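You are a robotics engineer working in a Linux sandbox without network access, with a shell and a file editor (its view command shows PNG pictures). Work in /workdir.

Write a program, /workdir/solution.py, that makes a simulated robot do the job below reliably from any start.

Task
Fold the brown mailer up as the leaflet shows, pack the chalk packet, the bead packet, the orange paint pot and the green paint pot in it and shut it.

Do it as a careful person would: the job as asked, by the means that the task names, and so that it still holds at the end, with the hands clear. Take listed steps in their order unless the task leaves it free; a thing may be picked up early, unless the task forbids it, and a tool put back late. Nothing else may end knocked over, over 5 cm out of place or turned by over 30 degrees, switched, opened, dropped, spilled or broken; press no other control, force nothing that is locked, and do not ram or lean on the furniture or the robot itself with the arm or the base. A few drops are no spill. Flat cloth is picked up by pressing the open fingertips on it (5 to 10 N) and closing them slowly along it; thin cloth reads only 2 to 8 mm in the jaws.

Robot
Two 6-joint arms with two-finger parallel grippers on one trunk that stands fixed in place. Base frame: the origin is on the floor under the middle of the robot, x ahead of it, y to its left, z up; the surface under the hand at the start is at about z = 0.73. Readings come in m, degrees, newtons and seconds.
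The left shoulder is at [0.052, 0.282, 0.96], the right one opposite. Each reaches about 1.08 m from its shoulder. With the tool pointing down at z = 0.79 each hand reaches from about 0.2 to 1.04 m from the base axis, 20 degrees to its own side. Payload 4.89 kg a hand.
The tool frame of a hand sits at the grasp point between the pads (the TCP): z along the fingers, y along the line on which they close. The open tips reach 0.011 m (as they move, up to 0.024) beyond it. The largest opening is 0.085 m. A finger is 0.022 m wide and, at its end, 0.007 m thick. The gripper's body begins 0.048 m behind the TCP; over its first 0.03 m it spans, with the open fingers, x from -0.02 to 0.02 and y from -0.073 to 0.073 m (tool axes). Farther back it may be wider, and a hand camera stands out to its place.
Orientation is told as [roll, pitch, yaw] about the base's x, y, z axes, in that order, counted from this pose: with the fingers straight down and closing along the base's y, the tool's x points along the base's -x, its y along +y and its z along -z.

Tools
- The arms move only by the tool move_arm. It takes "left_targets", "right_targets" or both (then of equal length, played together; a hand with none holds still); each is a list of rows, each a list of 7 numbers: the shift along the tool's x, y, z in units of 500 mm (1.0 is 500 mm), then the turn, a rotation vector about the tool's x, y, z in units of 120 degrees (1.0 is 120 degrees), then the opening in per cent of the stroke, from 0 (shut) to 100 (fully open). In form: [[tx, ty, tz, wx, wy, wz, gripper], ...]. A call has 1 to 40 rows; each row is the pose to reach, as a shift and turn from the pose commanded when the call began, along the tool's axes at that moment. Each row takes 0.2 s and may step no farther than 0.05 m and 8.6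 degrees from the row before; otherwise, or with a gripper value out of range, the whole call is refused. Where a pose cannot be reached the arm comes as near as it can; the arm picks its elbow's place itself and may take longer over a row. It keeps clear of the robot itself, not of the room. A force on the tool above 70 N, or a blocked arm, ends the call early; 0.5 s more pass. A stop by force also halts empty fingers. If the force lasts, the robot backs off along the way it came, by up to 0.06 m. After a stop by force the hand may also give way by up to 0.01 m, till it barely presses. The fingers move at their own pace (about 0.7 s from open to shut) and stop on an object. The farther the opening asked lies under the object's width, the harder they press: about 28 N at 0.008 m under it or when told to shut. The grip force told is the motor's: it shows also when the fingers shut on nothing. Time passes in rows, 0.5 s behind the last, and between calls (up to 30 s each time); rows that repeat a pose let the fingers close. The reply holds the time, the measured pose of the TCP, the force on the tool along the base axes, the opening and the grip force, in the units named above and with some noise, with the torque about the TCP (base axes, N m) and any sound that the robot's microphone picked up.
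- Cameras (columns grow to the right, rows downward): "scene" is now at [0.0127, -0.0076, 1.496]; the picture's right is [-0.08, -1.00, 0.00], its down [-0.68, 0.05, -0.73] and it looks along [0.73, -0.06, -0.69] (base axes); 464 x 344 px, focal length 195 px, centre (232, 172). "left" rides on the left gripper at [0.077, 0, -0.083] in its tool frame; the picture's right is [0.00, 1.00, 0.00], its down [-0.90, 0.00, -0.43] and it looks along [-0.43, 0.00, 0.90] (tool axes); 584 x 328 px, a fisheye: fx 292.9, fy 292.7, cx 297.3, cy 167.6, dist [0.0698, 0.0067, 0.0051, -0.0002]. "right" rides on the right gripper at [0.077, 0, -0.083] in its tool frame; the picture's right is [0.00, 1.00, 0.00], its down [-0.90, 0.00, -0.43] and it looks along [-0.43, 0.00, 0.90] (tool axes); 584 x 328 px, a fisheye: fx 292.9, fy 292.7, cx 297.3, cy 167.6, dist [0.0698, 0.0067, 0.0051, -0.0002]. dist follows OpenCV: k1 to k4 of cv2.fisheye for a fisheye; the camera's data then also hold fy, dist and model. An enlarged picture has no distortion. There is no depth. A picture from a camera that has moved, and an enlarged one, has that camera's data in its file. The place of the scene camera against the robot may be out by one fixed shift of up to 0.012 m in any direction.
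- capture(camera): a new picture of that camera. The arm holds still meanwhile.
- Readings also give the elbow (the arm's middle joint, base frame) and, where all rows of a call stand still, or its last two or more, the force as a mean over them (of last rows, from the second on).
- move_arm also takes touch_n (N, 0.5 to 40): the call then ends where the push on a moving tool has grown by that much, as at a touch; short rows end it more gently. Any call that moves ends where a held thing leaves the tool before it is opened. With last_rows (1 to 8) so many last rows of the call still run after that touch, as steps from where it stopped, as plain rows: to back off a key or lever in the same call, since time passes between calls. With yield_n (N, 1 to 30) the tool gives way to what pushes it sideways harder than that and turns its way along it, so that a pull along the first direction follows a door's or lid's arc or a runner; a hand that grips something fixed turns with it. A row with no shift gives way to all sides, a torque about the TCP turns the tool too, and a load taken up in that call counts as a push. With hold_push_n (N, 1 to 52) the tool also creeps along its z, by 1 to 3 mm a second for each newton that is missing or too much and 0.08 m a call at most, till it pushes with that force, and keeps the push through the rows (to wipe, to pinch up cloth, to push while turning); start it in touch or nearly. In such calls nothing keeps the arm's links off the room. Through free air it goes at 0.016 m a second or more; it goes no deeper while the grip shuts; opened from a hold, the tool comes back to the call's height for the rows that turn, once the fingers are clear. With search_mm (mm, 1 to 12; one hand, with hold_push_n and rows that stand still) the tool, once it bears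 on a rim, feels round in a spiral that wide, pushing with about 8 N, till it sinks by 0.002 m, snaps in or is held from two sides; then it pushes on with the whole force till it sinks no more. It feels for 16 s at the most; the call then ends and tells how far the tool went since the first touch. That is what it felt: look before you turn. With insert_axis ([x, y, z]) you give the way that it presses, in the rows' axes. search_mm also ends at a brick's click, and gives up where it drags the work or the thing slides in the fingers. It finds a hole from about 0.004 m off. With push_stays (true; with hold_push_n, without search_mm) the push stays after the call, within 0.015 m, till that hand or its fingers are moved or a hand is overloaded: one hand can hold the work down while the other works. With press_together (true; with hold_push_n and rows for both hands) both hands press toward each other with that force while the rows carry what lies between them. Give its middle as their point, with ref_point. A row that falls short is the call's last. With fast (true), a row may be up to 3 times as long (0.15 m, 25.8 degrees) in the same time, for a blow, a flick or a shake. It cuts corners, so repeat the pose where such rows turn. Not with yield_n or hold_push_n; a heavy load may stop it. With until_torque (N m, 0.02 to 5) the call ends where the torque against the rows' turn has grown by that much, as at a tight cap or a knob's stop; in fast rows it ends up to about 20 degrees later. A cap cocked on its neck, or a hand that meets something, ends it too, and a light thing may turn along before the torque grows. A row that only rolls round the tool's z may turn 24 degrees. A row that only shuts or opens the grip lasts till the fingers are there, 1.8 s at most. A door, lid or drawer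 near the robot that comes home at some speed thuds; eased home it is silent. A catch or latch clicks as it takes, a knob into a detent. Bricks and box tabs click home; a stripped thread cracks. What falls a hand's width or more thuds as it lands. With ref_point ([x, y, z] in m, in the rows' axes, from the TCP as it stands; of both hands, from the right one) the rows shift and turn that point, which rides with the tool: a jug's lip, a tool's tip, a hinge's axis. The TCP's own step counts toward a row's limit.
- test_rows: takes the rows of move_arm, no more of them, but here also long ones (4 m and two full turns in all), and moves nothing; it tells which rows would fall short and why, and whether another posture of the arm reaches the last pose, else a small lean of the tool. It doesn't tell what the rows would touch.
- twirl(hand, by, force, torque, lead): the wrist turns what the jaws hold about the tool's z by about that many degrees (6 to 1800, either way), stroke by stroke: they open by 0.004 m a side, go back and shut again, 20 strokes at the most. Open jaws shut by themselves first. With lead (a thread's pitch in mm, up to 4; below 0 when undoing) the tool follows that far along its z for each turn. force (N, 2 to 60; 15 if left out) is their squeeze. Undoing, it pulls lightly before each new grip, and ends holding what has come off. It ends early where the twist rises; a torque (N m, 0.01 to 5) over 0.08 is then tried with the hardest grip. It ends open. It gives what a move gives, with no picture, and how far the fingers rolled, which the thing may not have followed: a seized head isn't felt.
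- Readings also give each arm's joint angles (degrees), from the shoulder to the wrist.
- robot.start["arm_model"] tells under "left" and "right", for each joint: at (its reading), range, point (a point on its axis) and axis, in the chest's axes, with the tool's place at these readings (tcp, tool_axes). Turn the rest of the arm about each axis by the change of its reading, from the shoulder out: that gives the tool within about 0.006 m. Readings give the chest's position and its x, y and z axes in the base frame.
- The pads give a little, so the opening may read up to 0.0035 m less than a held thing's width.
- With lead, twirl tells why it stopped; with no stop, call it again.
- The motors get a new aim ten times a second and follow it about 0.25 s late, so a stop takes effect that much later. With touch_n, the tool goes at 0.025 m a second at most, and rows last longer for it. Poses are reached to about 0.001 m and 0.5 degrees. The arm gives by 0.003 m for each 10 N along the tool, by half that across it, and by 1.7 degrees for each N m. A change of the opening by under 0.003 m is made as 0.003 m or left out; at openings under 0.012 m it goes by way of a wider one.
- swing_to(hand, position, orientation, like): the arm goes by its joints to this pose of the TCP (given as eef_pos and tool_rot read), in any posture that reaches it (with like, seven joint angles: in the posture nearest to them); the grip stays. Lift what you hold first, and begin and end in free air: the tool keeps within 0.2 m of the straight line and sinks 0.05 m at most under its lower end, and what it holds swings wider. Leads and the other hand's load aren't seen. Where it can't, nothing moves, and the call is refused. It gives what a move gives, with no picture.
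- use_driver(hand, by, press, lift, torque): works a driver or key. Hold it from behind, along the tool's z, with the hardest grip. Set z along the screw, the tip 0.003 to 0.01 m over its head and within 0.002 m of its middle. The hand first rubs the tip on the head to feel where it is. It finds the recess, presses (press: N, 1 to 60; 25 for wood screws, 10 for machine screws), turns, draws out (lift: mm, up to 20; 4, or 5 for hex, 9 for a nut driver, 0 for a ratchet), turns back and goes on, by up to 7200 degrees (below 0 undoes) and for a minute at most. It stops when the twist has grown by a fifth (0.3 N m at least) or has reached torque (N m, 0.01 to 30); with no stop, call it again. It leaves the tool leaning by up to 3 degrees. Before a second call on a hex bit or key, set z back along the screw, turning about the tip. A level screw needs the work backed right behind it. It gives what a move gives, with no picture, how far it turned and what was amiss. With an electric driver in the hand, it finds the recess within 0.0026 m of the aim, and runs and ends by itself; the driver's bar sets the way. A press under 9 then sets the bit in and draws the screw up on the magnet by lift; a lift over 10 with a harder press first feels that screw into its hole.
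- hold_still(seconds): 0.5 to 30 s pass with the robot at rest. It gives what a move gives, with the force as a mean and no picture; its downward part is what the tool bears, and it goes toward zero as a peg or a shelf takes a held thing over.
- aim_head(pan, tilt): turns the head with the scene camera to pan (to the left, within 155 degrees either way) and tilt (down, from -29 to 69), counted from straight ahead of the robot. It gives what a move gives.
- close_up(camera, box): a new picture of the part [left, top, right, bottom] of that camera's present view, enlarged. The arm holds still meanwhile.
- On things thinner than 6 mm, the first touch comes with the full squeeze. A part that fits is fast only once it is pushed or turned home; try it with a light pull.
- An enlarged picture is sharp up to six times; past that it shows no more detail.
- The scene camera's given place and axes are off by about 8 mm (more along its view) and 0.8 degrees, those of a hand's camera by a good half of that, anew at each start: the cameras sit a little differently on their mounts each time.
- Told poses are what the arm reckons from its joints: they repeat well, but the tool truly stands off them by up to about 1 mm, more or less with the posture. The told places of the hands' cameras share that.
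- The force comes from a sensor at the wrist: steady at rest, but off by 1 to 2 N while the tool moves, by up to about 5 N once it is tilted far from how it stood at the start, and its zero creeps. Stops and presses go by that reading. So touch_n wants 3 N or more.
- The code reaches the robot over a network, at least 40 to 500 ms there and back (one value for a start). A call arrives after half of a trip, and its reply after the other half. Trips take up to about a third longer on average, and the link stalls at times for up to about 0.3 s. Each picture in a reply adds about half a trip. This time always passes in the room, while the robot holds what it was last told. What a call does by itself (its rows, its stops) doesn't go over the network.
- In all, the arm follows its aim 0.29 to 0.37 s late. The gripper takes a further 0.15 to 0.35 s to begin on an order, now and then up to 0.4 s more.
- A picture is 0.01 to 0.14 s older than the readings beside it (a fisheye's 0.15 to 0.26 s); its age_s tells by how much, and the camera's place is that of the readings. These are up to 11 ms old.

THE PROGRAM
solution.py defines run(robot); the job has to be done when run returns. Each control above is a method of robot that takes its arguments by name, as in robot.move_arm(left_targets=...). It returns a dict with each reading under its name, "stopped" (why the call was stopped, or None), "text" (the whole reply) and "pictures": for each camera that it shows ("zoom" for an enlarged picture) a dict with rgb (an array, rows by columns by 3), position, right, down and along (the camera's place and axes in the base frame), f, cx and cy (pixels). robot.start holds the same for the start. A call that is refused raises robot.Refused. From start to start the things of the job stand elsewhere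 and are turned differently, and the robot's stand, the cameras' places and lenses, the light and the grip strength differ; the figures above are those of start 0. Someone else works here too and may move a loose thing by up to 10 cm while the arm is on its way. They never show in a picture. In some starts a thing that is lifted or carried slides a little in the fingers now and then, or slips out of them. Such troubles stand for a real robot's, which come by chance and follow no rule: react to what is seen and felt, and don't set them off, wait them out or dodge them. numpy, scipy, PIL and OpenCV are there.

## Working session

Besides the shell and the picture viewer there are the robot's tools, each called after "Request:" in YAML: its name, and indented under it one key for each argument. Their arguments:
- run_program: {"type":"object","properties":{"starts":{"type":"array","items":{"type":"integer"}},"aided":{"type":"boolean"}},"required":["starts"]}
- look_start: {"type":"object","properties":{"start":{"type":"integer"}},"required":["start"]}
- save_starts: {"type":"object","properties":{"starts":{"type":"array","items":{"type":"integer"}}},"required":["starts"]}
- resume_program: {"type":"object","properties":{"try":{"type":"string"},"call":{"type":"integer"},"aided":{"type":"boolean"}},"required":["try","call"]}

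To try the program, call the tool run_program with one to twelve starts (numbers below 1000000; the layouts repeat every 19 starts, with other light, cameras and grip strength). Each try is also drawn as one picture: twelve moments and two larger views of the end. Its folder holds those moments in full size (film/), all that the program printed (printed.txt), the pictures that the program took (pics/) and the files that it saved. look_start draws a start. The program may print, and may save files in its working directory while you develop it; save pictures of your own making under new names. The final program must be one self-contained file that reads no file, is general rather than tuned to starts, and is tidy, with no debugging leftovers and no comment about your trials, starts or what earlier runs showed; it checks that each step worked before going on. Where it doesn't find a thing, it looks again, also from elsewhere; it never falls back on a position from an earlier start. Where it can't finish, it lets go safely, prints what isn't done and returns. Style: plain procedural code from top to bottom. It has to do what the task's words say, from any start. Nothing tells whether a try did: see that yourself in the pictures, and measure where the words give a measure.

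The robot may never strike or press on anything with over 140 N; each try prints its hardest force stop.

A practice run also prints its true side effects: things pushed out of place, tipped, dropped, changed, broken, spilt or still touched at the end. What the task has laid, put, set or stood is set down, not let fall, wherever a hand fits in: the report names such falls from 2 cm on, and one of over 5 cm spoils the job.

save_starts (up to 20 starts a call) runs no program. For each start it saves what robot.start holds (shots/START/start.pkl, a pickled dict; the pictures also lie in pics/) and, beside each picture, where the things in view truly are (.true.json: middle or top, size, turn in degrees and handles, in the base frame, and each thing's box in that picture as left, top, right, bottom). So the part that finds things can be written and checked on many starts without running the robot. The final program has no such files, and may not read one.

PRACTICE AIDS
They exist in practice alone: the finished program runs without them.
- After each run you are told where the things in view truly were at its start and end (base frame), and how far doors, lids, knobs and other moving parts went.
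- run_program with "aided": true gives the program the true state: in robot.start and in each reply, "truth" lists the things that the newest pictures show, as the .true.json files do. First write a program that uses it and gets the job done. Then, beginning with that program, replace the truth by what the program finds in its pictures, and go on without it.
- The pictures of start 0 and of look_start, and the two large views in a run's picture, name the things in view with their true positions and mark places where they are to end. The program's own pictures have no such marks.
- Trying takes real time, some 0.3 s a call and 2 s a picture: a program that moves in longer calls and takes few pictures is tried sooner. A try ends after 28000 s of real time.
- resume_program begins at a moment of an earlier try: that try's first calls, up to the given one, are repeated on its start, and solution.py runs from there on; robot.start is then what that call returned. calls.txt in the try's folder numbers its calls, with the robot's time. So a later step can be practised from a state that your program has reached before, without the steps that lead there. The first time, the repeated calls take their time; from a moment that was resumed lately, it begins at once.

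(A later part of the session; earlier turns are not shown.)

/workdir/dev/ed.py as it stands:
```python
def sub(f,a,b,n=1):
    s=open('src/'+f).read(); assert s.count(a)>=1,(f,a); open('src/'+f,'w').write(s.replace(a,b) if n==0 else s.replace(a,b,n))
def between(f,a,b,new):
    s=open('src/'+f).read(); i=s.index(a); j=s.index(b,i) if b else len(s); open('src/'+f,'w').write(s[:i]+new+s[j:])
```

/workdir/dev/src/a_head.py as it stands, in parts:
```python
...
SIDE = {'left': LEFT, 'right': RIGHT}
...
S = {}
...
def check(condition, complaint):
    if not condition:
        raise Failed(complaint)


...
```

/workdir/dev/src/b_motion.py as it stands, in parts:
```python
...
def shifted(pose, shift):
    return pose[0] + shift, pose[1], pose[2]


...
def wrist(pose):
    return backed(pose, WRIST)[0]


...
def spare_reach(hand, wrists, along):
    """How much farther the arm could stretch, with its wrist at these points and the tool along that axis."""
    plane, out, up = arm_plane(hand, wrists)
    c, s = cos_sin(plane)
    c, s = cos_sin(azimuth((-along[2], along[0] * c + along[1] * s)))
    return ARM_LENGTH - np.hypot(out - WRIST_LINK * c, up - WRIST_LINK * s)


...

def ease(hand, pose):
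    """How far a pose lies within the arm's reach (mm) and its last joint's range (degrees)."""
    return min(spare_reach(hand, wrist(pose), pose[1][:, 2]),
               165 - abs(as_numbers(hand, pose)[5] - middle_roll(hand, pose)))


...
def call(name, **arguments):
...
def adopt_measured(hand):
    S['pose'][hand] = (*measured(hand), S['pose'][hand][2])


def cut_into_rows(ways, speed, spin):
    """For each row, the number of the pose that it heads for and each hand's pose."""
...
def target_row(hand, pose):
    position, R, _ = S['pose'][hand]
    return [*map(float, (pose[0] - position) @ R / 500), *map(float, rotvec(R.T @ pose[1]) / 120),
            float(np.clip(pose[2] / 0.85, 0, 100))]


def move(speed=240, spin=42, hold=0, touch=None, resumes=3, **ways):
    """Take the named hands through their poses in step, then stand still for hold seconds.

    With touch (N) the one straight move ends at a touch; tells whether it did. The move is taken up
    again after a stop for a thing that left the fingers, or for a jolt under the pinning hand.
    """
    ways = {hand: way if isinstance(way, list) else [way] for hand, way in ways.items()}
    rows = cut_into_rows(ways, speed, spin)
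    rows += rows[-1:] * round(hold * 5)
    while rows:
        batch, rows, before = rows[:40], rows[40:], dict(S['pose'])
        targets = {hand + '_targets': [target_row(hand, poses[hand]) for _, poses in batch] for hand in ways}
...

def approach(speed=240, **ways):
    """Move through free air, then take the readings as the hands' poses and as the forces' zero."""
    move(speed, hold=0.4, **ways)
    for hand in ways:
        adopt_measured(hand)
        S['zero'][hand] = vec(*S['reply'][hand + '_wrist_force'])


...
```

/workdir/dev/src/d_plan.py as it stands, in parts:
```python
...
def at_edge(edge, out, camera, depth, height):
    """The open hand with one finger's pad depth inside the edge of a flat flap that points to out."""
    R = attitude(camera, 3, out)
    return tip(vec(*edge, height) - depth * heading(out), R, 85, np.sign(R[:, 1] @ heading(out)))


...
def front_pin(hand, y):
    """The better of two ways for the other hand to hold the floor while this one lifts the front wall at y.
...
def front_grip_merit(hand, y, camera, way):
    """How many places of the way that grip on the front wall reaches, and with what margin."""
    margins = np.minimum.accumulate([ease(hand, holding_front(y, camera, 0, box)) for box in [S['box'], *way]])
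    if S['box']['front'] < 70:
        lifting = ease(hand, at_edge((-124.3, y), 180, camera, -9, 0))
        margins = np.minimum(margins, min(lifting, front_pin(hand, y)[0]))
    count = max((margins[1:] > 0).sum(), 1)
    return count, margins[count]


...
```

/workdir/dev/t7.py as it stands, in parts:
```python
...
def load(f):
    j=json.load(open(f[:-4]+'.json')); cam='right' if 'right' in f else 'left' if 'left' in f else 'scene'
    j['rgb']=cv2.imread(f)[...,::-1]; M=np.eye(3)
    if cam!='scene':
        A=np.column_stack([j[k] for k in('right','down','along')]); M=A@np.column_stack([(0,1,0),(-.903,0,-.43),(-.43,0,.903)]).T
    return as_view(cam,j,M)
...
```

```bash
cd /workdir/dev; cat shim.py build.sh ed.py t7.py t8.py t9.py; ls runs | tail -30
```

```text
# ======== dev shim
import sys, pickle, glob, time
np.set_printoptions(precision=1, suppress=True, linewidth=250)
D = dict(n=0, truth={}, shown={})
_log = open('log.txt', 'w')
def log(*a): print(*a, file=_log, flush=True)
AB={'front wall':'F','back wall':'B','lid':'Lid','tuck flap':'tk','left front ear':'lfe','right front ear':'rfe','left back ear':'lbe','right back ear':'rbe','left outer wall':'LO','left wall top':'LT','left inner wall':'LI','right outer wall':'RO','right wall top':'RT','right inner wall':'RI','left lid wing':'lw','right lid wing':'rw'}
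MY={'front':'F','back':'B','lid':'Lid','tuck':'tk','left front ear':'lfe','right front ear':'rfe','left back ear':'lbe','right back ear':'rbe','left outer':'LO','right outer':'RO','left wing':'lw','right wing':'rw','left inner':'LI','right inner':'RI'}
def _where():
    f = sys._getframe(2); names = []
    while f and f.f_code.co_name not in ('succeeds', '_step'):
        if f.f_code.co_name not in ('move', '_look', 'look'): names.append(f'{f.f_code.co_name}:{f.f_lineno}' if f.f_back.f_code.co_name == '_step' or not names else f.f_code.co_name)
        f = f.f_back
    return '<'.join(names[:3])
def _tm():
    m = D['truth'].get('brown mailer')
    if not m: return ''
    q = to_box(1000 * vec(*m['centre'])); return f"@{q[0]:.1f},{q[1]:.1f},{wrap(m['yaw'] + 90 - S['box']['yaw']):.1f}" + (f" t{m['tilt']}" if m['tilt'] else '')
_call = call
def call(name, **a):
    r = _call(name, **a); D['n'] += 1
    t = r.get('truth') or []; t = t.get('things', t) if isinstance(t, dict) else t
    D['truth'].update({x['name']: x for x in t}); ch = []
    for x in t:
        k = AB.get(x['name'][13:])
        if k and 'now' in x and abs(x['now'] - D['shown'].get(k, 0)) > 1.5: D['shown'][k] = x['now']; ch.append(f"{k}={x['now']:.0f}")
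        if x['name'] in GOODS:
            c = 1000 * vec(*x['centre'])
            if np.linalg.norm(c - D['shown'].get(x['name'], 0)) > 3: D['shown'][x['name']] = c; ch.append(f"{x['name'][:5]}={to_box(c).round()}t{x['tilt']}")
    if name == 'move_arm':
        o = f"{D['n']} {r['time']:.0f}s {_where()}"
        for h in SIDE:
            if h + '_targets' in a or (S['pinned'] or [0])[0] == h:
                p, R = measured(h); q = to_box(p + R[:, 2] * tip_length(width(h)))
                o += f" | {h[0].upper()}" + (f"({q[0]:.0f},{q[1]:.0f},{q[2]:.1f}) w{width(h):.1f}" if h + '_targets' in a else '') + " F(%.0f,%.0f,%.0f)" % tuple(force(h))
        m = _tm() if any(x['name'] == 'brown mailer' for x in t) else ''
        if m == D.get('m'): m = ''
        elif m: D['m'] = m
        odd = {k: v for k, v in r.items() if not k.startswith(('left_', 'right_', 'chest', 'head', 'truth', 'pictures', 'text', 'time', 'stopped')) and 'allow a turn' not in k and 'stops so far' not in k}
        log(o, *ch, m, '!!' + r['stopped'] if r['stopped'] and 'as much' not in r['stopped'] else '', '!!' + str(odd) if odd else '')
    elif ch: log('  ', name, *ch)
    return r
def _seeing(f):
    def _look():
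        a = S['box']; f(); b = S['box']; moved = np.hypot(b['x'] - a['x'], b['y'] - a['y']) + 2 * abs(b['yaw'] - a['yaw'])
        log(f"   LOOK {D['n']} moved {moved:.1f} share {D.get('share', 0):.2f} box {b['x']:.0f},{b['y']:.0f},{b['yaw']:.1f} err {_tm()}", *[f"{MY.get(k, k)}={b[k]:.0f}/{D['shown'].get(MY.get(k), 0):.0f}" for k in S['loose']])
    return _look
look, glance = _seeing(look), _seeing(glance)
_lm = locate_mailer
def locate_mailer(*a):
    b, D['share'] = _lm(*a)
    if list(a[1]) == ['lid']: log('   FINAL lid', b['lid'], D['share'])
    return b, D['share']
_bp = best_place
def best_place(stage):
    g, m = _bp(stage); b = S['box']; now = fitness(stage, [(b['x'], b['y'])], b['yaw'])[0]
    if now < 25: log(f'   PLAN {stage} now {now:.0f} best {m:.0f} at', g)
    return g, m
_lg = locate_goods
def locate_goods(view, name):
    p = _lg(view, name); t = D['truth'].get(name)
    log('   GOODS', name[:5], view['camera'], p and f"{to_box(p['foot'])} {p['yaw']:.0f} {p['size'][0]} {p['miss']:.3f}", 'err', p and t and np.r_[p['foot'][:2] - 1000 * vec(*t['centre'][:2]), wrap(2 * (p['yaw'] - t['yaw'] - 90)) / 2])
    return p
def _wrap(i, name, step):
    def _step(*a):
        log(f"== STEP {i} {name} n={D['n']} t={S['reply']['time']:.0f}", _tm())
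        if i == 1: log('   mounts', vec(*S['mounts'].values()), 'edge', S['edge'], S['box'])
        with open('state.pkl', 'ab') as f: pickle.dump((i, {k: v for k, v in S.items() if k not in ('robot', 'reply', 'whole')} | {'whole': S.get('whole') and {**S['whole'], 'rgb': 0, 'warm': 0, 'light': np.zeros(S['whole']['light'].shape, bool)}}, D), f)
        if i == STOP: raise SystemExit
        try: step(*a)
        except Failed as e:
            log('XX FAILED', name, e)
            if HALT: take('scene', to_base((40, 0, 30)), 260); raise SystemExit
            raise
    return _step
STEPS[:] = [(n, _wrap(i, n, s), *a) for i, (n, s, *a) in enumerate(STEPS)]
survey = STEPS[0][1]
_run = run
def run(robot):
    try:
        if not RESUME: return _run(robot)
        with open(glob.glob(f'/workdir/runs/{RESUME[0]}*/state.pkl')[0], 'rb') as f:
            while True:
                i, s, d = pickle.load(f)
                if i == RESUME[1]: break
        S.update(s, robot=robot, reply=robot.start); D.update(d); del STEPS[:i]; globals()['begin'] = lambda r: 0; _run(robot)
    except SystemExit: pass
    finally: log('END', *[f'{k}={v:.0f}' for k, v in D['shown'].items() if k not in GOODS])
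DROP = {}
_put = put_in
def put_in(name):
    if DROP.get(name):
        x, y, h = DROP[name].pop(0); size = S['carried']['size']
        c = lambda x, y, h: gripping(to_base((x, y, h)), S['box']['yaw'], size, size[0] - 8)
        approach(150, right=[shifted(S['pose']['right'], (0, 0, 52)), c(0, -230, 55), c(x, min(y, -160), h), c(x, y, h)])
        set_opening('right', size[0] + 8); set_opening('right', size[0] - 8)
        check(False, 'test drop')
    _put(name)
#!/bin/bash
# build.sh final | build.sh STOP HALT [RUN STEP]
cd /workdir/dev
cat src/a_head.py src/b_motion.py src/c_vision.py src/d_plan.py src/e_steps.py > ../solution.py
if [ "$1" != final ]; then
  cat shim.py >> ../solution.py
  if [ -n "$3" ]; then R="('$3', $4)"; grep "== STEP $4 " ../runs/$3*/log.txt | head -1; else R=None; fi
  echo "STOP, HALT, RESUME = $1, $2, $R" >> ../solution.py
fi
python -m py_compile ../solution.py; rm -rf ../__pycache__
def sub(f,a,b,n=1):
    s=open('src/'+f).read(); assert s.count(a)>=1,(f,a); open('src/'+f,'w').write(s.replace(a,b) if n==0 else s.replace(a,b,n))
def between(f,a,b,new):
    s=open('src/'+f).read(); i=s.index(a); j=s.index(b,i) if b else len(s); open('src/'+f,'w').write(s[:i]+new+s[j:])
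import pickle,json,glob,sys,time,numpy as np
exec(''.join(open('src/'+f).read() for f in ('a_head.py','b_motion.py','c_vision.py')))
def state(run,k):
    out=None
    with open(f'../runs/{run}/state.pkl','rb') as f:
        try:
            while True:
                i,s,d=pickle.load(f)
                if i==k: out=s,d
        except EOFError: return out
def load(f):
    j=json.load(open(f[:-4]+'.json')); cam='right' if 'right' in f else 'left' if 'left' in f else 'scene'
    j['rgb']=cv2.imread(f)[...,::-1]; M=np.eye(3)
    if cam!='scene':
        A=np.column_stack([j[k] for k in('right','down','along')]); M=A@np.column_stack([(0,1,0),(-.903,0,-.43),(-.43,0,.903)]).T
    return as_view(cam,j,M)
def overlay(v,box,k=3):
    im=cv2.resize(v['rgb'][...,::-1].astype(np.uint8),None,fx=k,fy=k,interpolation=cv2.INTER_CUBIC)
    for r in folded_rims(box):
        for p in project(v,r).reshape(-1,2): cv2.circle(im,tuple(int(x) for x in (p+.5)*k),1,(0,0,255),-1)
    return im
if __name__=='__main__':
    run=sys.argv[1]; s,d=state(run,21); S.update(s); v=load(sorted(glob.glob(f'../runs/{run}/pics/*left.png'))[-1])
    S['box'].update(lid=90,tuck=90); print(S['box'])
    for loose in (dict(lid=10),dict(lid=10,back=2),{}):
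        b,sh=locate_mailer([v],loose); print(b['x'],b['y'],b['yaw'],b['lid'],b['back'],sh)
    cv2.imwrite('/tmp/o.png',overlay(v,b)[150:850,450:1350])
import pickle,json,glob,sys,numpy as np
exec(''.join(open('src/'+f).read() for f in ('a_head.py','b_motion.py','c_vision.py','d_plan.py')))
np.set_printoptions(precision=0,suppress=True,linewidth=200)
def state(run,k):
    with open(f'{run}/state.pkl','rb') as f:
        while True:
            i,s,d=pickle.load(f)
            if i==k: return s,d
for run in sorted(glob.glob('../runs/053_*')+glob.glob('../runs/050_*')):
    s,d=state(run,1); S.update(s); g,m=best_place('walls'); g[:2]-=18*heading(g[2])[:2]; way=route(g)
    grips={(hand,y,camera):front_grip_merit(hand,y,camera,way) for hand in SIDE for y in(-35,35) for camera in(90,-90)}
    k=max(grips,key=grips.get); p=front_pin(*k[:2])
    print(run[8:],f"yaw {S['box']['yaw']:.0f}",k,'pin',p[1][0],'|',*[f"{a[0][0]}{a[1]},{a[2]},p{np.sign(front_pin(*a[:2])[1][0][1]-a[1])}:{v[0]}/{v[1]:.0f}" for a,v in grips.items() if v[0]>1])
from t7 import *
EARS=[f'{s} {e} ear' for s in ('right','left') for e in ('back','front')]
def area(view, ear):
    folded, unfolded = [silhouette([project(view, rim) for rim in folded_rims({**S['box'], ear: angle})], view['light'].shape) for angle in (85, -35)]
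    region = unfolded > cv2.dilate(folded, np.ones((5,5)))
    return region.sum(), np.median(view['warm'][region])/np.median(view['warm'][folded>0]) if region.any() else -9
def shares(view, ear):
    return [fit_model([view], {**S['box'], **S['mounts'], ear: a}, {ear: 10}, (6,3))[2] for a in (85,-35)]
for run in sorted(glob.glob('../runs/053_*')):
    L=[]
    with open(run+'/looks.pkl','rb') as f:
        try:
            while True: L.append(pickle.load(f))
        except EOFError: pass
    Z=sorted(glob.glob(run+'/pics/*zoom.png'))[1:]
    un=[i for i,l in enumerate(L) if l[1].get('left back ear',99)<0][-1]
    fo=[i for i,l in enumerate(L) if l[1].get('right outer',0)>80][0]
    o=run[8:]
    for i,ears in ((un,EARS),(fo,EARS[2:]),(un+1,EARS[:2])):
        S['box'],S['mounts']=L[i][1],L[i][2]; v=load(Z[i]); o+=' |'
        for e in ears:
            a=area(v,e); s=shares(v,e); o+=f' {a[0]}:{a[1]:.2f}/{100*(s[0]-s[1]):+.1f}'
    print(o)ls: cannot access 'runs': No such file or directory
```

```bash
cd /workdir/runs; ls | tail -14; for s in 56 46; do echo "=== $s"; grep -n "out of reach\|XX" 054_*$s/log.txt | cut -c1-330 | head -14; done; echo; grep -c "out of reach" 05[34]_*/log.txt
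```

```text
053_start32
053_start34
054_start38
054_start41
054_start43
054_start45
054_start46
054_start47
054_start49
054_start52
054_start54
054_start55
054_start56
054_start60
=== 56
14:19 39s approach:327<scoop<grip_front | R(-46,6,213.0) w85.2 F(-1,0,-1)   !!{'right hand out of reach, approached as far as the arm can': 'row 15 (row 15: joint 3 at its end (1 is at the shoulder); short by 0.049 m and 5.0 degrees)'}
16:21 40s approach:327<scoop<grip_front | R(-38,13,182.2) w85.2 F(1,-0,0) @-0.5,0.9,0.1  !!{'right hand out of reach, approached as far as the arm can': 'row 1 (row 1: joint 3 at its end (1 is at the shoulder); short by 0.011 m and 0.0 degrees)'}
17:22 46s scoop:896<grip_front<make_room:967 | R(-20,26,68.2) w85.2 F(-0,0,0)   !!{'right hand out of reach, approached as far as the arm can': 'row 3 (row 3: joint 3 at its end (1 is at the shoulder); short by 0.024 m and 1.0 degrees)'}
18:XX FAILED raise the front wall no table under the finger
20:24 50s let_go:1320 | L(-196,432,266.4) w0.0 F(1,-0,-0) | R(-26,25,118.0) w85.2 F(-0,1,0)   !!{'right hand out of reach, approached as far as the arm can': 'row 3 (row 3: joint 3 at its end (1 is at the shoulder); short by 0.01 m and 0.0 degrees)'}
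21:25 51s park:342<let_go | L(-196,432,266.4) w0.0 F(1,0,-0) | R(-27,24,137.6) w85.2 F(-0,1,0)   !!{'right hand out of reach, approached as far as the arm can': 'row 1 (row 1: joint 3 at its end (1 is at the shoulder); short by 0.021 m and 0.0 degrees)'}
26:27 52s park:342<make_room:966 | L(-196,432,266.4) w0.0 F(1,0,-0) | R(-29,23,149.6) w85.2 F(-0,0,-1) @-0.5,0.8,0.1  !!{'right hand out of reach, approached as far as the arm can': 'row 1 (row 1: joint 3 at its end (1 is at the shoulder); short by 0.021 m and 0.0 degrees)'}
27:28 53s approach:327<scoop<grip_front | R(-31,23,169.0) w85.2 F(-1,0,-0)   !!{'right hand out of reach, approached as far as the arm can': 'row 1 (row 1: joint 3 at its end (1 is at the shoulder); short by 0.011 m and 0.0 degrees)'}
29:30 55s approach:327<scoop<grip_front | R(-29,25,157.4) w85.2 F(0,0,0) @-0.6,0.9,0.1  !!{'right hand out of reach, approached as far as the arm can': 'row 1 (row 1: joint 3 at its end (1 is at the shoulder); short by 0.029 m and 1.0 degrees)'}
30:31 59s scoop:896<grip_front<make_room:967 | R(-19,29,79.1) w85.2 F(0,-0,0)   !!{'right hand out of reach, approached as far as the arm can': 'row 3 (row 3: joint 3 at its end (1 is at the shoulder); short by 0.04 m and 1.0 degrees)'}
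31:XX FAILED raise the front wall no table under the finger
33:33 63s let_go:1320 | L(-196,432,266.4) w0.0 F(1,0,-0) | R(-25,27,128.1) w85.2 F(0,-0,-0)   !!{'right hand out of reach, approached as far as the arm can': 'row 3 (row 3: joint 3 at its end (1 is at the shoulder); short by 0.01 m and 0.0 degrees)'}
34:34 64s park:342<let_go | L(-196,432,266.4) w0.0 F(1,0,-0) | R(-27,26,142.1) w85.2 F(1,0,-1)   !!{'right hand out of reach, approached as far as the arm can': 'row 1 (row 1: joint 3 at its end (1 is at the shoulder); short by 0.023 m and 0.0 degrees)'}
39:36 66s park:342<make_room:966 | L(-196,432,266.4) w0.0 F(1,0,-0) | R(-28,27,154.1) w85.2 F(0,-0,-0) @-0.5,0.8,0.1  !!{'right hand out of reach, approached as far as the arm can': 'row 1 (row 1: joint 3 at its end (1 is at the shoulder); short by 0.021 m and 0.0 degrees)'}
=== 46
131:122 335s approach:327<fold_ear:1040 | L(118,190,140.5) w0.0 F(1,-0,-1) | R F(3,-0,17)   !!{'left hand out of reach, approached as far as the arm can': 'row 5 (row 5: joint 3 at its end (1 is at the shoulder); short by 0.01 m and 1.0 degrees)'}

053_start20/log.txt:0
053_start21/log.txt:0
053_start23/log.txt:0
053_start25/log.txt:0
053_start26/log.txt:0
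053_start27/log.txt:2
053_start28/log.txt:0
053_start29/log.txt:3
053_start30/log.txt:0
053_start31/log.txt:0
053_start32/log.txt:0
053_start34/log.txt:0
054_start38/log.txt:0
054_start41/log.txt:0
054_start43/log.txt:0
054_start45/log.txt:0
054_start46/log.txt:1
054_start47/log.txt:0
054_start49/log.txt:0
054_start52/log.txt:0
054_start54/log.txt:0
054_start55/log.txt:0
054_start56/log.txt:29
054_start60/log.txt:0
```

```bash
cd /workdir/runs; sed -n '/== STEP 15/,$p' 054_*43/log.txt | cut -c1-220 | head -120
```

```text
== STEP 15 pack the chalk packet n=220 t=622 @0.4,0.6,0.5
221 624s park:342<find_goods<pack:1219 | R(-233,-470,266.7) w0.0 F(-0,-0,-0) @0.4,0.6,0.5  
   GOODS chalk scene [ 163.8 -343.1    3. ] -18 40 0.012 err [-2.7  0.8  0.4]
223 628s approach:327<pick<pack:1224 | R(142,-337,115.5) w64.0 F(-0,-0,0)   
   GOODS chalk right [ 165.5 -343.5    3. ] -19 40 0.022 err [-1.1  0.3 -0.6]
225 631s pick:1157<pack:1224 | R(159,-341,46.7) w64.0 F(0,0,0) chalk=[ 138. -351.   14.]t0   
226 633s pick:1158<pack:1224 | R(163,-343,26.8) w64.0 F(1,-0,1)   
227 634s pick:1159<pack:1224 | R(162,-343,30.0) w64.0 F(0,0,-0)   
228 637s set_opening:334<pick<pack:1224 | R(163,-343,26.7) w32.0 F(-0,0,2) chalk=[ 142. -345.   14.]t0   
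XX FAILED pack the chalk packet the chalk packet is not in the fingers
229 640s set_opening:334<let_go | L(-208,389,271.0) w55.6 F(5,-0,0)   
230 643s set_opening:334<let_go | R(163,-343,28.8) w56.7 F(-0,0,-0) chalk=[ 140. -351.   14.]t0   
231 645s let_go:1320 | L(-208,389,271.0) w55.6 F(5,-0,1) | R(142,-336,126.2) w56.7 F(0,-0,-0)   
232 648s park:342<let_go | L(-209,388,271.2) w55.6 F(5,-0,1) | R(-231,-472,269.4) w56.7 F(0,1,-0)   
   LOOK 233 moved 0.3 share 0.94 box 656,129,-0.6 err @0.2,0.6,0.6 F=93/89 B=89/88 Lid=-22/-23
== STEP 15 pack the chalk packet n=233 t=648 @0.2,0.6,0.6
234 650s park:342<find_goods<pack:1219 | R(-231,-472,269.3) w56.7 F(0,1,-0) @0.2,0.6,0.6  
   GOODS chalk scene [ 135.5 -350.9    3. ] 163 40 0.013 err [-4.   0.2  0.1]
236 655s approach:327<pick<pack:1224 | R(114,-344,113.2) w62.9 F(1,-0,-0)   
   GOODS chalk right [ 137.1 -351.     3. ] 163 40 0.024 err [-2.5  0.  -0.3]
238 657s pick:1157<pack:1224 | R(131,-350,47.0) w62.9 F(-1,0,0)   
239 659s pick:1158<pack:1224 | R(135,-351,25.8) w62.9 F(-1,0,-0)   
240 661s pick:1159<pack:1224 | R(134,-351,30.3) w62.9 F(-0,0,-0)   
241 664s set_opening:334<pick<pack:1224 | R(135,-351,26.6) w32.0 F(-1,1,3) chalk=[ 139. -355.   14.]t0   
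XX FAILED pack the chalk packet the chalk packet is not in the fingers
242 667s set_opening:334<let_go | L(-210,389,278.0) w80.3 F(6,-0,0)   
243 670s set_opening:334<let_go | R(134,-351,29.4) w57.2 F(-1,1,0)   
244 672s let_go:1320 | L(-209,389,277.9) w80.3 F(6,0,0) | R(114,-344,126.5) w57.2 F(-0,1,0)   
245 675s park:342<let_go | L(-209,389,277.9) w80.3 F(5,-0,0) | R(-232,-472,267.7) w57.2 F(-0,0,-0)   
   LOOK 246 moved 0.1 share 0.95 box 656,129,-0.6 err @0.3,0.6,0.6 F=93/89 B=89/88 Lid=-22/-23
== STEP 15 pack the chalk packet n=246 t=675 @0.3,0.6,0.6
247 677s park:342<find_goods<pack:1219 | R(-231,-472,268.0) w57.2 F(-0,1,0) @0.3,0.6,0.6  
   GOODS chalk scene [ 135.2 -354.9    3. ] -15 40 0.016 err [-3.6  0.2  0.2]
249 682s approach:327<pick<pack:1224 | R(114,-350,113.7) w64.0 F(-1,1,1)   
   GOODS chalk right [ 136.7 -355.6    3. ] -16 40 0.023 err [-2.1 -0.5 -0.9]
251 684s pick:1157<pack:1224 | R(130,-353,47.2) w64.0 F(0,-0,-0)   
252 686s pick:1158<pack:1224 | R(135,-354,27.1) w64.0 F(1,-0,1)   
253 687s pick:1159<pack:1224 | R(134,-354,30.2) w64.0 F(1,-0,-1)   
254 690s set_opening:334<pick<pack:1224 | R(135,-354,26.6) w32.0 F(0,-1,0) chalk=[ 138. -358.   14.]t0  !!stopped in row 3 (right hand): the held thing left the tool; the commanded pose is now the measured one 
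255 691s set_opening:334<pick<pack:1224 | L(-210,389,278.0) w80.3 F(6,-0,1) | R(135,-354,26.6) w32.0 F(0,-0,2)   
256 693s set_opening:334<pick<pack:1224 | R(135,-354,26.5) w32.0 F(0,-0,2)   
XX FAILED pack the chalk packet the chalk packet is not in the fingers
257 696s set_opening:334<let_go | L(-210,389,279.5) w85.3 F(6,-1,0)   
258 698s set_opening:334<let_go | R(134,-354,29.4) w56.7 F(0,0,-0)   
259 701s let_go:1320 | L(-209,388,279.5) w85.3 F(5,-1,0) | R(113,-349,127.1) w56.7 F(1,0,-1)   
260 704s park:342<let_go | L(-209,388,279.4) w85.3 F(5,-0,-0) | R(-231,-471,271.6) w56.7 F(0,-0,0)   
   LOOK 261 moved 0.0 share 0.94 box 656,129,-0.6 err @0.3,0.6,0.6 F=93/89 B=89/88 Lid=-22/-23
== STEP 15 pack the chalk packet n=261 t=704 @0.3,0.6,0.6
262 706s park:342<find_goods<pack:1219 | R(-231,-471,271.6) w56.7 F(0,0,-0)   
   GOODS chalk scene [ 135.2 -358.6    3. ] -14 40 0.009 err [-2.7  0.5  0.6]
264 711s approach:327<pick<pack:1224 | R(114,-354,114.1) w62.9 F(0,1,-1)   
   GOODS chalk right [ 136.6 -359.     3. ] 165 40 0.021 err [-1.3  0.   0.2]
266 713s pick:1157<pack:1224 | R(130,-357,47.1) w63.2 F(0,-0,1)   
267 715s pick:1158<pack:1224 | R(135,-358,27.6) w63.2 F(0,-0,2) bead =[ 147. -415.   15.]t0   
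268 716s pick:1159<pack:1224 | R(133,-359,30.3) w62.9 F(0,-0,0)   
269 718s set_opening:334<pick<pack:1224 | R(134,-359,26.6) w32.0 F(-1,-0,3)  !!stopped in row 3 (right hand): the held thing left the tool; the commanded pose is now the measured one 
270 720s set_opening:334<pick<pack:1224 | L(-210,388,279.5) w85.3 F(5,-0,0) | R(134,-359,26.7) w32.0 F(0,-1,1)   
271 722s set_opening:334<pick<pack:1224 | R(134,-359,26.8) w32.0 F(-0,-0,1)   
XX FAILED pack the chalk packet the chalk packet is not in the fingers
272 724s set_opening:334<let_go | L(-210,388,279.4) w85.3 F(5,-0,0)   
273 727s set_opening:334<let_go | R(133,-358,29.7) w57.2 F(-0,-0,0)   
274 729s let_go:1320 | L(-209,388,279.4) w85.3 F(5,-0,-0) | R(113,-353,128.4) w57.2 F(-0,-0,0)   
275 732s park:342<let_go | L(-209,388,279.4) w85.3 F(5,-1,0) | R(-231,-469,272.4) w57.2 F(-0,-1,0)   
   LOOK 276 moved 0.1 share 0.94 box 656,129,-0.6 err @0.2,0.6,0.6 F=93/89 B=89/88 Lid=-22/-23
== STEP 15 pack the chalk packet n=276 t=732 @0.2,0.6,0.6
277 734s park:342<find_goods<pack:1219 | R(-230,-469,272.5) w57.2 F(0,-0,0) @0.2,0.6,0.6  
   GOODS chalk scene [ 135.2 -358.7    3. ] 166 40 0.010 err [-3.5  0.4  0.6]
279 739s approach:327<pick<pack:1224 | R(115,-353,114.7) w63.2 F(0,-1,0)   
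   GOODS chalk right [ 137.2 -359.     3. ] 166 40 0.023 err [-1.5  0.   0.5]
281 741s pick:1157<pack:1224 | R(129,-357,46.2) w63.2 F(-0,-0,0)   
282 744s pick:1158<pack:1224 | R(135,-359,27.2) w63.2 F(0,0,1)   
283 745s pick:1159<pack:1224 | R(133,-357,30.0) w63.2 F(-0,-1,0)   
284 747s set_opening:334<pick<pack:1224 | R(134,-358,26.9) w30.7 F(-0,-0,0)  !!stopped in row 2 (right hand): the held thing left the tool; the commanded pose is now the measured one 
285 748s set_opening:334<pick<pack:1224 | L(-209,389,278.4) w85.3 F(5,-0,0) | R(135,-358,26.6) w32.0 F(-1,-1,2) chalk=[ 141. -355.   14.]t0   
286 751s set_opening:334<pick<pack:1224 | R(135,-358,26.6) w32.0 F(0,-0,2)   
XX FAILED pack the chalk packet the chalk packet is not in the fingers
287 753s set_opening:334<let_go | L(-209,389,278.4) w85.3 F(5,-1,1)   
288 756s set_opening:334<let_go | R(134,-358,29.5) w57.2 F(-0,-0,-0)   
289 758s let_go:1320 | L(-209,389,278.4) w85.3 F(5,-1,1) | R(113,-353,127.9) w57.2 F(-0,0,-1)   
290 761s park:342<let_go | L(-209,388,279.2) w85.3 F(5,-0,0) | R(-230,-471,271.9) w57.2 F(-0,-0,0)   
END F=89 lfe=90 rfe=90 tk=2 Lid=-23 B=88 rbe=90 lbe=90 RI=99 RT=81 RO=90 LI=99 LT=81 LO=90
```

```bash
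cd /workdir/dev; rm -rf src_bak3; cp -r src src_bak3; cd ../runs; grep -n -B2 -A2 "out of reach" 053_start27/log.txt 053_start29/log.txt | cut -c1-300; echo; sed -n 1,14p 054_start56/log.txt | cut -c1-260; echo; sed -n 126,140p 054_start46/log.txt | cut -c1-260; ls 054_start43/pics | tail -30
```

```text
053_start27/log.txt-1-== STEP 0 find the blank n=0 t=0 
053_start27/log.txt-2-1 2s park:337<survey:600 | L(-301,370,278.8) w85.3 F(-0,-0,-0) | R(-331,-490,278.8) w85.3 F(-0,-1,-1) chalk=[  91. -323.   14.]t0 bead =[  20. -311.   15.]t0 orang=[ 108. -217.   16.]t0 green=[  37. -206.   16.]t0 @94.0,124.0,156.0  
053_start27/log.txt:3:4 8s approach:322<view_from_above<survey:607 | R(173,100,258.7) w0.0 F(-0,1,-1) @36.6,30.3,1.0  !!{'right hand out of reach, approached as far as the arm can': 'row 16 (row 16: joint 3 at its end (1 is at the shoulder); short by 0.021 m and 0.0 degrees)'}
053_start27/log.txt:4:6 10s approach:322<view_from_above<survey:607 | R(140,108,258.5) w0.0 F(-0,-0,0)   !!{'right hand out of reach, approached as far as the arm can': 'row 5 (row 5: joint 3 at its end (1 is at the shoulder); short by 0.004 m and 3.0 degrees)'}
053_start27/log.txt-5-8 14s park:337<survey:608 | R(165,765,267.5) w0.0 F(-1,-1,0)   
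053_start27/log.txt-6-9 18s approach:322<view_from_above<survey:607 | L(182,-45,264.3) w0.0 F(1,0,-1)   
--
053_start29/log.txt-12-   PLAN walls now -227 best 35 at [770. 180.  90.]
053_start29/log.txt-13-18 34s park:337<make_room:948 | L(-135,454,266.4) w0.0 F(-0,-1,-0) | R(-558,-294,265.6) w0.0 F(1,-0,-0) @-0.7,1.0,0.4  
053_start29/log.txt:14:19 38s approach:322<scoop<grip_front | R(-35,19,213.1) w85.3 F(-0,-0,0)   !!{'right hand out of reach, approached as far as the arm can': 'row 15 (row 15: joint 3 at its end (1 is at the shoulder); short by 0.032 m and 3.0 degrees)'}
053_start29/log.txt-15-   LOOK 20 moved 0.1 share 0.91 box 779,179,27.6 err @-0.6,0.9,0.4 F=0/0
053_start29/log.txt:16:21 40s approach:322<scoop<grip_front | R(-13,32,112.1) w85.3 F(-0,-0,-0) @-0.6,0.9,0.4  !!{'right hand out of reach, approached as far as the arm can': 'row 3 (row 3: joint 3 at its end (1 is at the shoulder); short by 0.021 m and 1.0 degrees)'}
053_start29/log.txt-17-22 45s scoop:881<grip_front<make_room:949 | R(-8,34,5.1) w85.3 F(-0,0,1)   
053_start29/log.txt:18:23 47s scoop:884<grip_front<make_room:949 | R(-9,34,60.8) w85.3 F(0,0,-0)   !!{'right hand out of reach, approached as far as the arm can': 'row 2 (row 2: joint 3 at its end (1 is at the shoulder); short by 0.012 m and 0.0 degrees)'}
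053_start29/log.txt-19-24 51s approach:322<pin<scoop | L(29,65,17.1) w0.0 F(0,0,-0)   
053_start29/log.txt-20-25 53s pin:355<scoop<grip_front | L(30,65,9.0) w0.0 F(0,-1,2)   

== STEP 0 find the blank n=0 t=0 
1 3s park:342<survey:617 | L(-300,370,278.9) w85.2 F(0,-1,-0) | R(-330,-490,278.4) w85.2 F(-0,0,1) chalk=[ 136. -442.   14.]t0 bead =[  68. -418.   15.]t0 orang=[ 171. -341.   16.]t0 green=[ 103. -317.   16.]t0 @37.0,37.0,21.0  
4 9s approach:327<view_from_above<survey:624 | R(-40,24,259.1) w0.0 F(0,0,0) @-11.4,0.9,1.0  
6 13s approach:327<view_from_above<survey:624 | R(-3,-90,260.3) w0.0 F(0,-0,0)   
8 17s park:342<survey:625 | R(-537,-367,266.6) w0.0 F(-0,0,-1)   
9 21s approach:327<view_from_above<survey:624 | L(52,107,264.7) w0.0 F(-0,-1,1)   
11 25s approach:327<view_from_above<survey:624 | L(-31,75,254.2) w0.0 F(1,-1,-0)   
13 28s approach:327<view_from_above<survey:624 | L(-30,-14,264.6) w0.0 F(-1,1,-0)   
15 32s park:342<survey:625 | L(-214,429,266.1) w0.0 F(1,1,0)   
== STEP 1 raise the front wall n=17 t=32 @-0.6,0.8,0.1
   mounts [-0.7 -0.9  1.2  0.3  0.4 -0.3 -1.7 -6.7  7.1  0.1 -0.2  0.1 -0.2 -2.7 -7.2  0.2 -0.   0.4] edge (np.float64(0.0), np.float64(668.0)) {'x': np.float64(787.8466798673442), 'y': np.float64(186.51881343806022), 'yaw': np.float64(20.940850751819617), 'fr
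   PLAN walls now -260 best 35 at [810. 130.  90.]
18 35s park:342<make_room:966 | L(-196,432,266.2) w0.0 F(1,0,0) | R(-532,-359,267.5) w0.0 F(0,0,-1) @-0.6,0.8,0.1  
19 39s approach:327<scoop<grip_front | R(-46,6,213.0) w85.2 F(-1,0,-1)   !!{'right hand out of reach, approached as far as the arm can': 'row 15 (row 15: joint 3 at its end (1 is at the shoulder); short by 0.049 m and 5.0 degrees)'}

117 326s approach:327<pin<fold_ear:1038 | R(-0,-15,16.5) w0.0 F(1,1,0)   
118 328s pin:360<fold_ear:1038 | R(0,-15,7.9) w0.0 F(1,0,1) @-1.1,0.7,-0.4  
119 330s press:350<pin<fold_ear:1038 | R(-0,-15,7.7) w0.0 F(2,0,10)   
120 331s press:350<pin<fold_ear:1038 | R(-0,-15,7.6) w0.0 F(5,2,13)   
121 333s press:350<pin<fold_ear:1038 | R(-0,-15,7.5) w0.0 F(4,-1,16)   
122 335s approach:327<fold_ear:1040 | L(118,190,140.5) w0.0 F(1,-0,-1) | R F(3,-0,17)   !!{'left hand out of reach, approached as far as the arm can': 'row 5 (row 5: joint 3 at its end (1 is at the shoulder); short by 0.01 m and 1.0 degrees)'}
123 344s fold_ear:1041 | L(28,55,12.7) w0.0 F(-1,1,0) | R F(3,-1,17)   
124 346s fold_ear:1041 | L(28,55,12.7) w0.0 F(-1,1,0) | R F(3,-1,17)   
125 350s fold_ear:1042 | L(15,190,99.3) w0.0 F(-0,1,0) | R F(4,-0,16)   
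== STEP 8 fold the left front ear in n=125 t=350 @-1.1,0.7,-0.4
   PLAN right now 15 best 17 at [770. 250.  -6.]
126 358s approach:327<fold_ear:1040 | L(-114,122,12.2) w0.0 F(-1,1,-0) | R F(4,1,17)   
127 367s fold_ear:1041 | L(-31,63,11.7) w0.0 F(2,0,1) | R F(3,1,16) lfe=148 F=90   
128 368s fold_ear:1041 | L(-32,63,11.7) w0.0 F(2,0,1) | R F(3,1,17)   
129 373s fold_ear:1042 | L(-56,193,89.9) w0.0 F(1,-0,-0) | R F(3,1,16) F=88 lfe=86   
263_zoom.json
263_zoom.png
265_zoom.json
265_zoom.png
268_right.json
268_right.png
277_zoom.json
277_zoom.png
279_zoom.json
279_zoom.png
281_right.json
281_right.png
291_zoom.json
291_zoom.png
293_zoom.json
293_zoom.png
295_right.json
295_right.png
307_zoom.json
307_zoom.png
309_zoom.json
309_zoom.png
311_right.json
311_right.png
322_zoom.json
322_zoom.png
324_zoom.json
324_zoom.png
327_right.json
327_right.png
```

```bash
cd /workdir/dev; cat > /tmp/e1.py <<'EOF'
from ed import *
# 1 reach
sub('b_motion.py', '''def ease(hand, pose):''', '''def within_reach(hand, pose):
    """The pose itself or, if the arm cannot stretch that far, one nearer to the shoulder."""
    lack = max(-spare_reach(hand, wrist(pose), pose[1][:, 2]), 0)
    inward = S['shoulders'][hand] - wrist(pose)
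    return shifted(pose, (lack + min(lack, 15)) * inward / np.linalg.norm(inward))


def ease(hand, pose):''')
between('b_motion.py', '''    With touch (N) the one straight move''', '''def approach(''', '''    With touch (N) the one straight move ends at a touch; tells whether it did. The move is taken up again
    after a row out of reach, a thing that left the fingers or a jolt under the pinning hand.
    """
    ways = {hand: [within_reach(hand, pose) for pose in (way if isinstance(way, list) else [way])]
            for hand, way in ways.items()}
    rows = cut_into_rows(ways, speed, spin)
    rows += rows[-1:] * round(hold * 5)
    while rows:
        batch, rows, before = rows[:40], rows[40:], dict(S['pose'])
        targets = {hand + '_targets': [target_row(hand, poses[hand]) for _, poses in batch] for hand in ways}
        reply = call('move_arm', **targets, **({'touch_n': touch} if touch else {}))
        S['pose'].update(batch[-1][1])
        stop = reply['stopped'] or ''.join(f'{key}, {reply[key]}' for key in reply if 'out of reach' in key)
        if stop:
            for hand in SIDE if reply['stopped'] else ways:
                adopt_measured(hand)
        if 'as much as was asked' in stop:
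            for hand in ways:
                start, line = before[hand][0], batch[-1][1][hand][0] - before[hand][0]
                share = (S['pose'][hand][0] - start) @ line / max(line @ line, 1e-6)
                S['pose'][hand] = shifted(before[hand], share * line)
            return True
        if stop:
            jolted = S['pinned'] and S['pinned'][0] not in ways and f"({S['pinned'][0]} hand)" in stop
            harmless = jolted or 'left the tool' in stop or not reply['stopped']
            check(resumes and harmless, 'the arm was stopped: ' + stop)
            row = re.search(r'row (\\d+)', stop)
            leg, poses = batch[min(int(row.group(1)) if row else 40, len(batch)) - 1]
            move(40, resumes=resumes - 1, **{**before, **poses})
            rest = {hand: way[min(leg, len(way) - 1):] for hand, way in ways.items()}
            return move(speed, spin, hold, touch, resumes - 1, **rest)
    return False


''')
sub('d_plan.py', '''        lifting = ease(hand, at_edge((-124.3, y), 180, camera, -9, 0))
        margins = np.minimum(margins, min(lifting, front_pin(hand, y)[0]))''',
'''        lifting = [ease(hand, at_edge((-124.3, y), 180, camera, *spot)) for spot in ((-9, 0), (45, 57), (75, 0))]
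        margins = np.minimum(margins, min(*lifting, front_pin(hand, y)[0]))''')
EOF
python /tmp/e1.py; sed -i "s#'../runs/053_\*')+glob.glob('../runs/050_\*')#'../runs/053_*')+glob.glob('../runs/054_*')#" t8.py; python t8.py | cut -c1-220
python - <<'EOF'
import pickle,glob,numpy as np
f=glob.glob('/workdir/shots/*/start.pkl')[0]
m=pickle.load(open(f,'rb'))['arm_model']['left']
print({k:np.round(v,4).tolist() if k in('point','axis','range','at') else v for k,v in m.items()})
EOF
```

```text
053_start20 yaw -16 ('left', -35, 90) pin (30, -65) | l-35,90,p-1:12/78 l-35,-90,p-1:9/16 l35,90,p-1:12/71 l35,-90,p-1:9/19 r-35,90,p1:12/21 r-35,-90,p1:12/11 r35,90,p1:12/18 r35,-90,p1:12/14
053_start21 yaw 28 ('right', 35, 90) pin (30, 65) | l-35,90,p-1:12/13 l-35,-90,p-1:8/10 l35,90,p-1:12/13 l35,-90,p-1:9/2 r-35,90,p1:12/55 r-35,-90,p1:12/13 r35,90,p1:12/66 r35,-90,p1:12/15
053_start23 yaw 35 ('right', -35, 90) pin (30, -5) | r-35,90,p1:12/86 r-35,-90,p1:12/3 r35,90,p1:12/84 r35,-90,p1:12/5
053_start25 yaw -22 ('left', -35, 90) pin (30, -65) | l-35,90,p-1:12/61 l-35,-90,p-1:10/8 l35,90,p-1:12/55 l35,-90,p-1:10/11 r-35,90,p1:12/12 r-35,-90,p1:12/15 r35,90,p1:12/10 r35,-90,p1:12/17
053_start26 yaw 21 ('right', -35, 90) pin (30, -5) | l-35,90,p-1:12/35 l-35,-90,p-1:2/5 l35,90,p-1:12/35 l35,-90,p-1:2/7 r-35,90,p1:12/76 r-35,-90,p1:12/1 r35,90,p1:12/71 r35,-90,p1:12/3
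053_start27 yaw 156 ('left', 35, 90) pin (30, 65) | l35,90,p1:12/26 l35,-90,p1:12/1
053_start28 yaw 33 ('right', -35, 90) pin (30, -5) | r-35,90,p1:12/81 r-35,-90,p1:12/9 r35,90,p1:12/75 r35,-90,p1:12/11
053_start29 yaw 28 ('right', 35, 90) pin (30, 65) | r-35,90,p1:12/8 r-35,-90,p1:12/8 r35,90,p1:12/31 r35,-90,p1:12/14
053_start30 yaw 58 ('right', 35, 90) pin (30, 65) | r-35,90,p1:12/27 r-35,-90,p1:12/13 r35,90,p1:12/74 r35,-90,p1:12/15
053_start31 yaw -27 ('left', -35, 90) pin (30, -65) | l-35,90,p-1:12/54 l-35,-90,p-1:10/9 l35,90,p-1:12/48 l35,-90,p-1:10/12 r-35,90,p1:12/8 r-35,-90,p1:12/13 r35,90,p1:3/6 r35,-90,p1:3/6
053_start32 yaw -34 ('left', -35, 90) pin (30, -65) | l-35,90,p-1:12/46 l-35,-90,p-1:10/12 l35,90,p-1:12/41 l35,-90,p-1:10/15
053_start34 yaw -29 ('left', -35, 90) pin (30, -65) | l-35,90,p-1:12/64 l-35,-90,p-1:10/1 l35,90,p-1:12/58 l35,-90,p-1:10/3 r-35,90,p1:12/9 r-35,-90,p1:12/6 r35,90,p1:12/9 r35,-90,p1:12/8
054_start38 yaw -7 ('left', -35, 90) pin (30, -65) | l-35,90,p-1:12/78 l-35,-90,p-1:10/4 l35,90,p-1:12/41 l35,-90,p-1:10/6 r-35,90,p1:12/5 r-35,-90,p1:12/5
054_start41 yaw -16 ('left', -35, 90) pin (30, -65) | l-35,90,p-1:12/89 l-35,-90,p-1:6/8 l35,90,p-1:12/82 l35,-90,p-1:7/1 r-35,90,p1:12/24 r-35,-90,p1:12/7 r35,90,p1:12/20 r35,-90,p1:12/10
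054_start43 yaw -25 ('left', -35, 90) pin (30, -65) | l-35,90,p-1:12/63 l-35,-90,p-1:10/3 l35,90,p-1:12/56 l35,-90,p-1:10/5 r-35,90,p1:12/14 r-35,-90,p1:12/9 r35,90,p1:12/12 r35,-90,p1:12/11
054_start45 yaw 21 ('right', -35, 90) pin (30, -5) | l-35,90,p-1:12/35 l-35,-90,p-1:2/4 l35,90,p-1:12/35 l35,-90,p-1:2/6 r-35,90,p1:12/76 r-35,-90,p1:12/1 r35,90,p1:12/71 r35,-90,p1:12/3
054_start46 yaw 156 ('left', 35, 90) pin (30, 65) | l35,90,p1:12/27 l35,-90,p1:12/1
054_start47 yaw 33 ('right', -35, 90) pin (30, -5) | r-35,90,p1:12/80 r-35,-90,p1:12/9 r35,90,p1:12/75 r35,-90,p1:12/11
054_start49 yaw 58 ('right', 35, 90) pin (30, 65) | r-35,90,p1:12/27 r-35,-90,p1:12/13 r35,90,p1:12/73 r35,-90,p1:12/15
054_start52 yaw 18 ('right', 35, 90) pin (30, 65) | l-35,90,p-1:12/46 l-35,-90,p-1:9/2 l35,90,p-1:12/46 l35,-90,p-1:9/4 r-35,90,p1:12/55 r-35,-90,p1:12/8 r35,90,p1:12/58 r35,-90,p1:12/10
054_start54 yaw -38 ('left', -35, 90) pin (30, -65) | l-35,90,p-1:12/48 l-35,-90,p-1:10/9 l35,90,p-1:12/42 l35,-90,p-1:10/11
054_start55 yaw -4 ('left', -35, 90) pin (30, -65) | l-35,90,p-1:12/86 l-35,-90,p-1:3/15 l35,90,p-1:12/80 l35,-90,p-1:4/1 r-35,90,p1:12/35 r-35,-90,p1:12/13 r35,90,p1:12/31 r35,-90,p1:12/15
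054_start56 yaw 21 ('right', 35, 90) pin (30, 65) | r-35,90,p1:12/2 r-35,-90,p1:12/2 r35,90,p1:12/14 r35,-90,p1:12/10
054_start60 yaw -16 ('left', -35, 90) pin (30, -65) | l-35,90,p-1:12/89 l-35,-90,p-1:6/8 l35,90,p-1:12/82 l35,-90,p-1:7/1 r-35,90,p1:12/24 r-35,-90,p1:12/6 r35,90,p1:12/20 r35,-90,p1:12/9
{'at': [14.02, 24.82, 0.0, 81.34, 106.08, 90.04, 13.99], 'range': [[-170.0, 170.0], [-95.0, 112.0], [0.0, 0.0], [2.0, 164.0], [-66.0, 273.0], [-170.0, 170.0], [-175.0, 175.0]], 'point': [[0.06, 0.42, 0.0], [0.0266, 0.2861, 0.0], [0.0266, 0.2861, 0.0], [0.2314, 0.37, 0.3857], [0.5967, 0.2788, 0.2766], [0.5659, 0.1556, 0.2766], [0.6628, 0.1315, 0.1765]], 'axis': [[0.0, 0.0, -1.0], [0.2422, 0.9702, 0.0], [0.0, 0.0, 0.0], [0.2422, 0.9702, 0.0], [-0.2422, -0.9702, 0.0], [0.9702, -0.2422, -0.0014], [0.0012, -0.001, 1.0]], 'slides': [False, False, False, False, False, False, False], 'tcp': [0.6627, 0.1316, 0.0344], 'tool_axes': [[-1.0, 0.0005, 0.0012], [0.0005, 1.0, 0.001], [-0.0012, 0.001, -1.0]]}Traceback (most recent call last):
  File "/tmp/e1.py", line 1, in <module>
    from ed import *
ModuleNotFoundError: No module named 'ed'
```

View /workdir/runs/054_start43/pics/295_right.png

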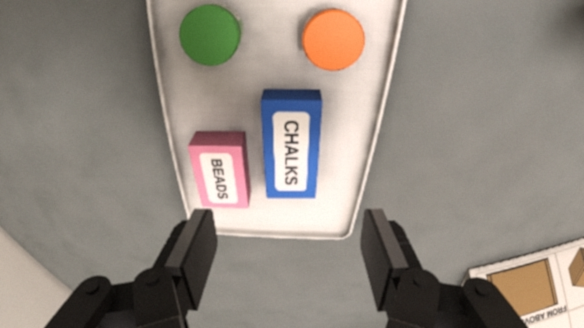

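```bash
cd /workdir/dev; export PYTHONPATH=/workdir/dev; python /tmp/e1.py; python t8.py | cut -c1-220
python - <<'EOF'
import numpy as np
p=np.array([[0.0266, 0.2861, 0.0], [0.2314, 0.37, 0.3857], [0.5967, 0.2788, 0.2766]]); a=np.array([0.2422,0.9702,0])
d=np.diff(p,axis=0); d-=np.outer(d@a,a); print(np.linalg.norm(d,axis=1))
EOF
```

```text
[0.42495206 0.39200043]Traceback (most recent call last):
  File "/workdir/dev/t8.py", line 2, in <module>
    exec(''.join(open('src/'+f).read() for f in ('a_head.py','b_motion.py','c_vision.py','d_plan.py')))
    ~~~~^^^^^^^^^^^^^^^^^^^^^^^^^^^^^^^^^^^^^^^^^^^^^^^^^^^^^^^^^^^^^^^^^^^^^^^^^^^^^^^^^^^^^^^^^^^^^^^
  File "<string>", line 8, in <module>
ModuleNotFoundError: No module named 'cv2'
```

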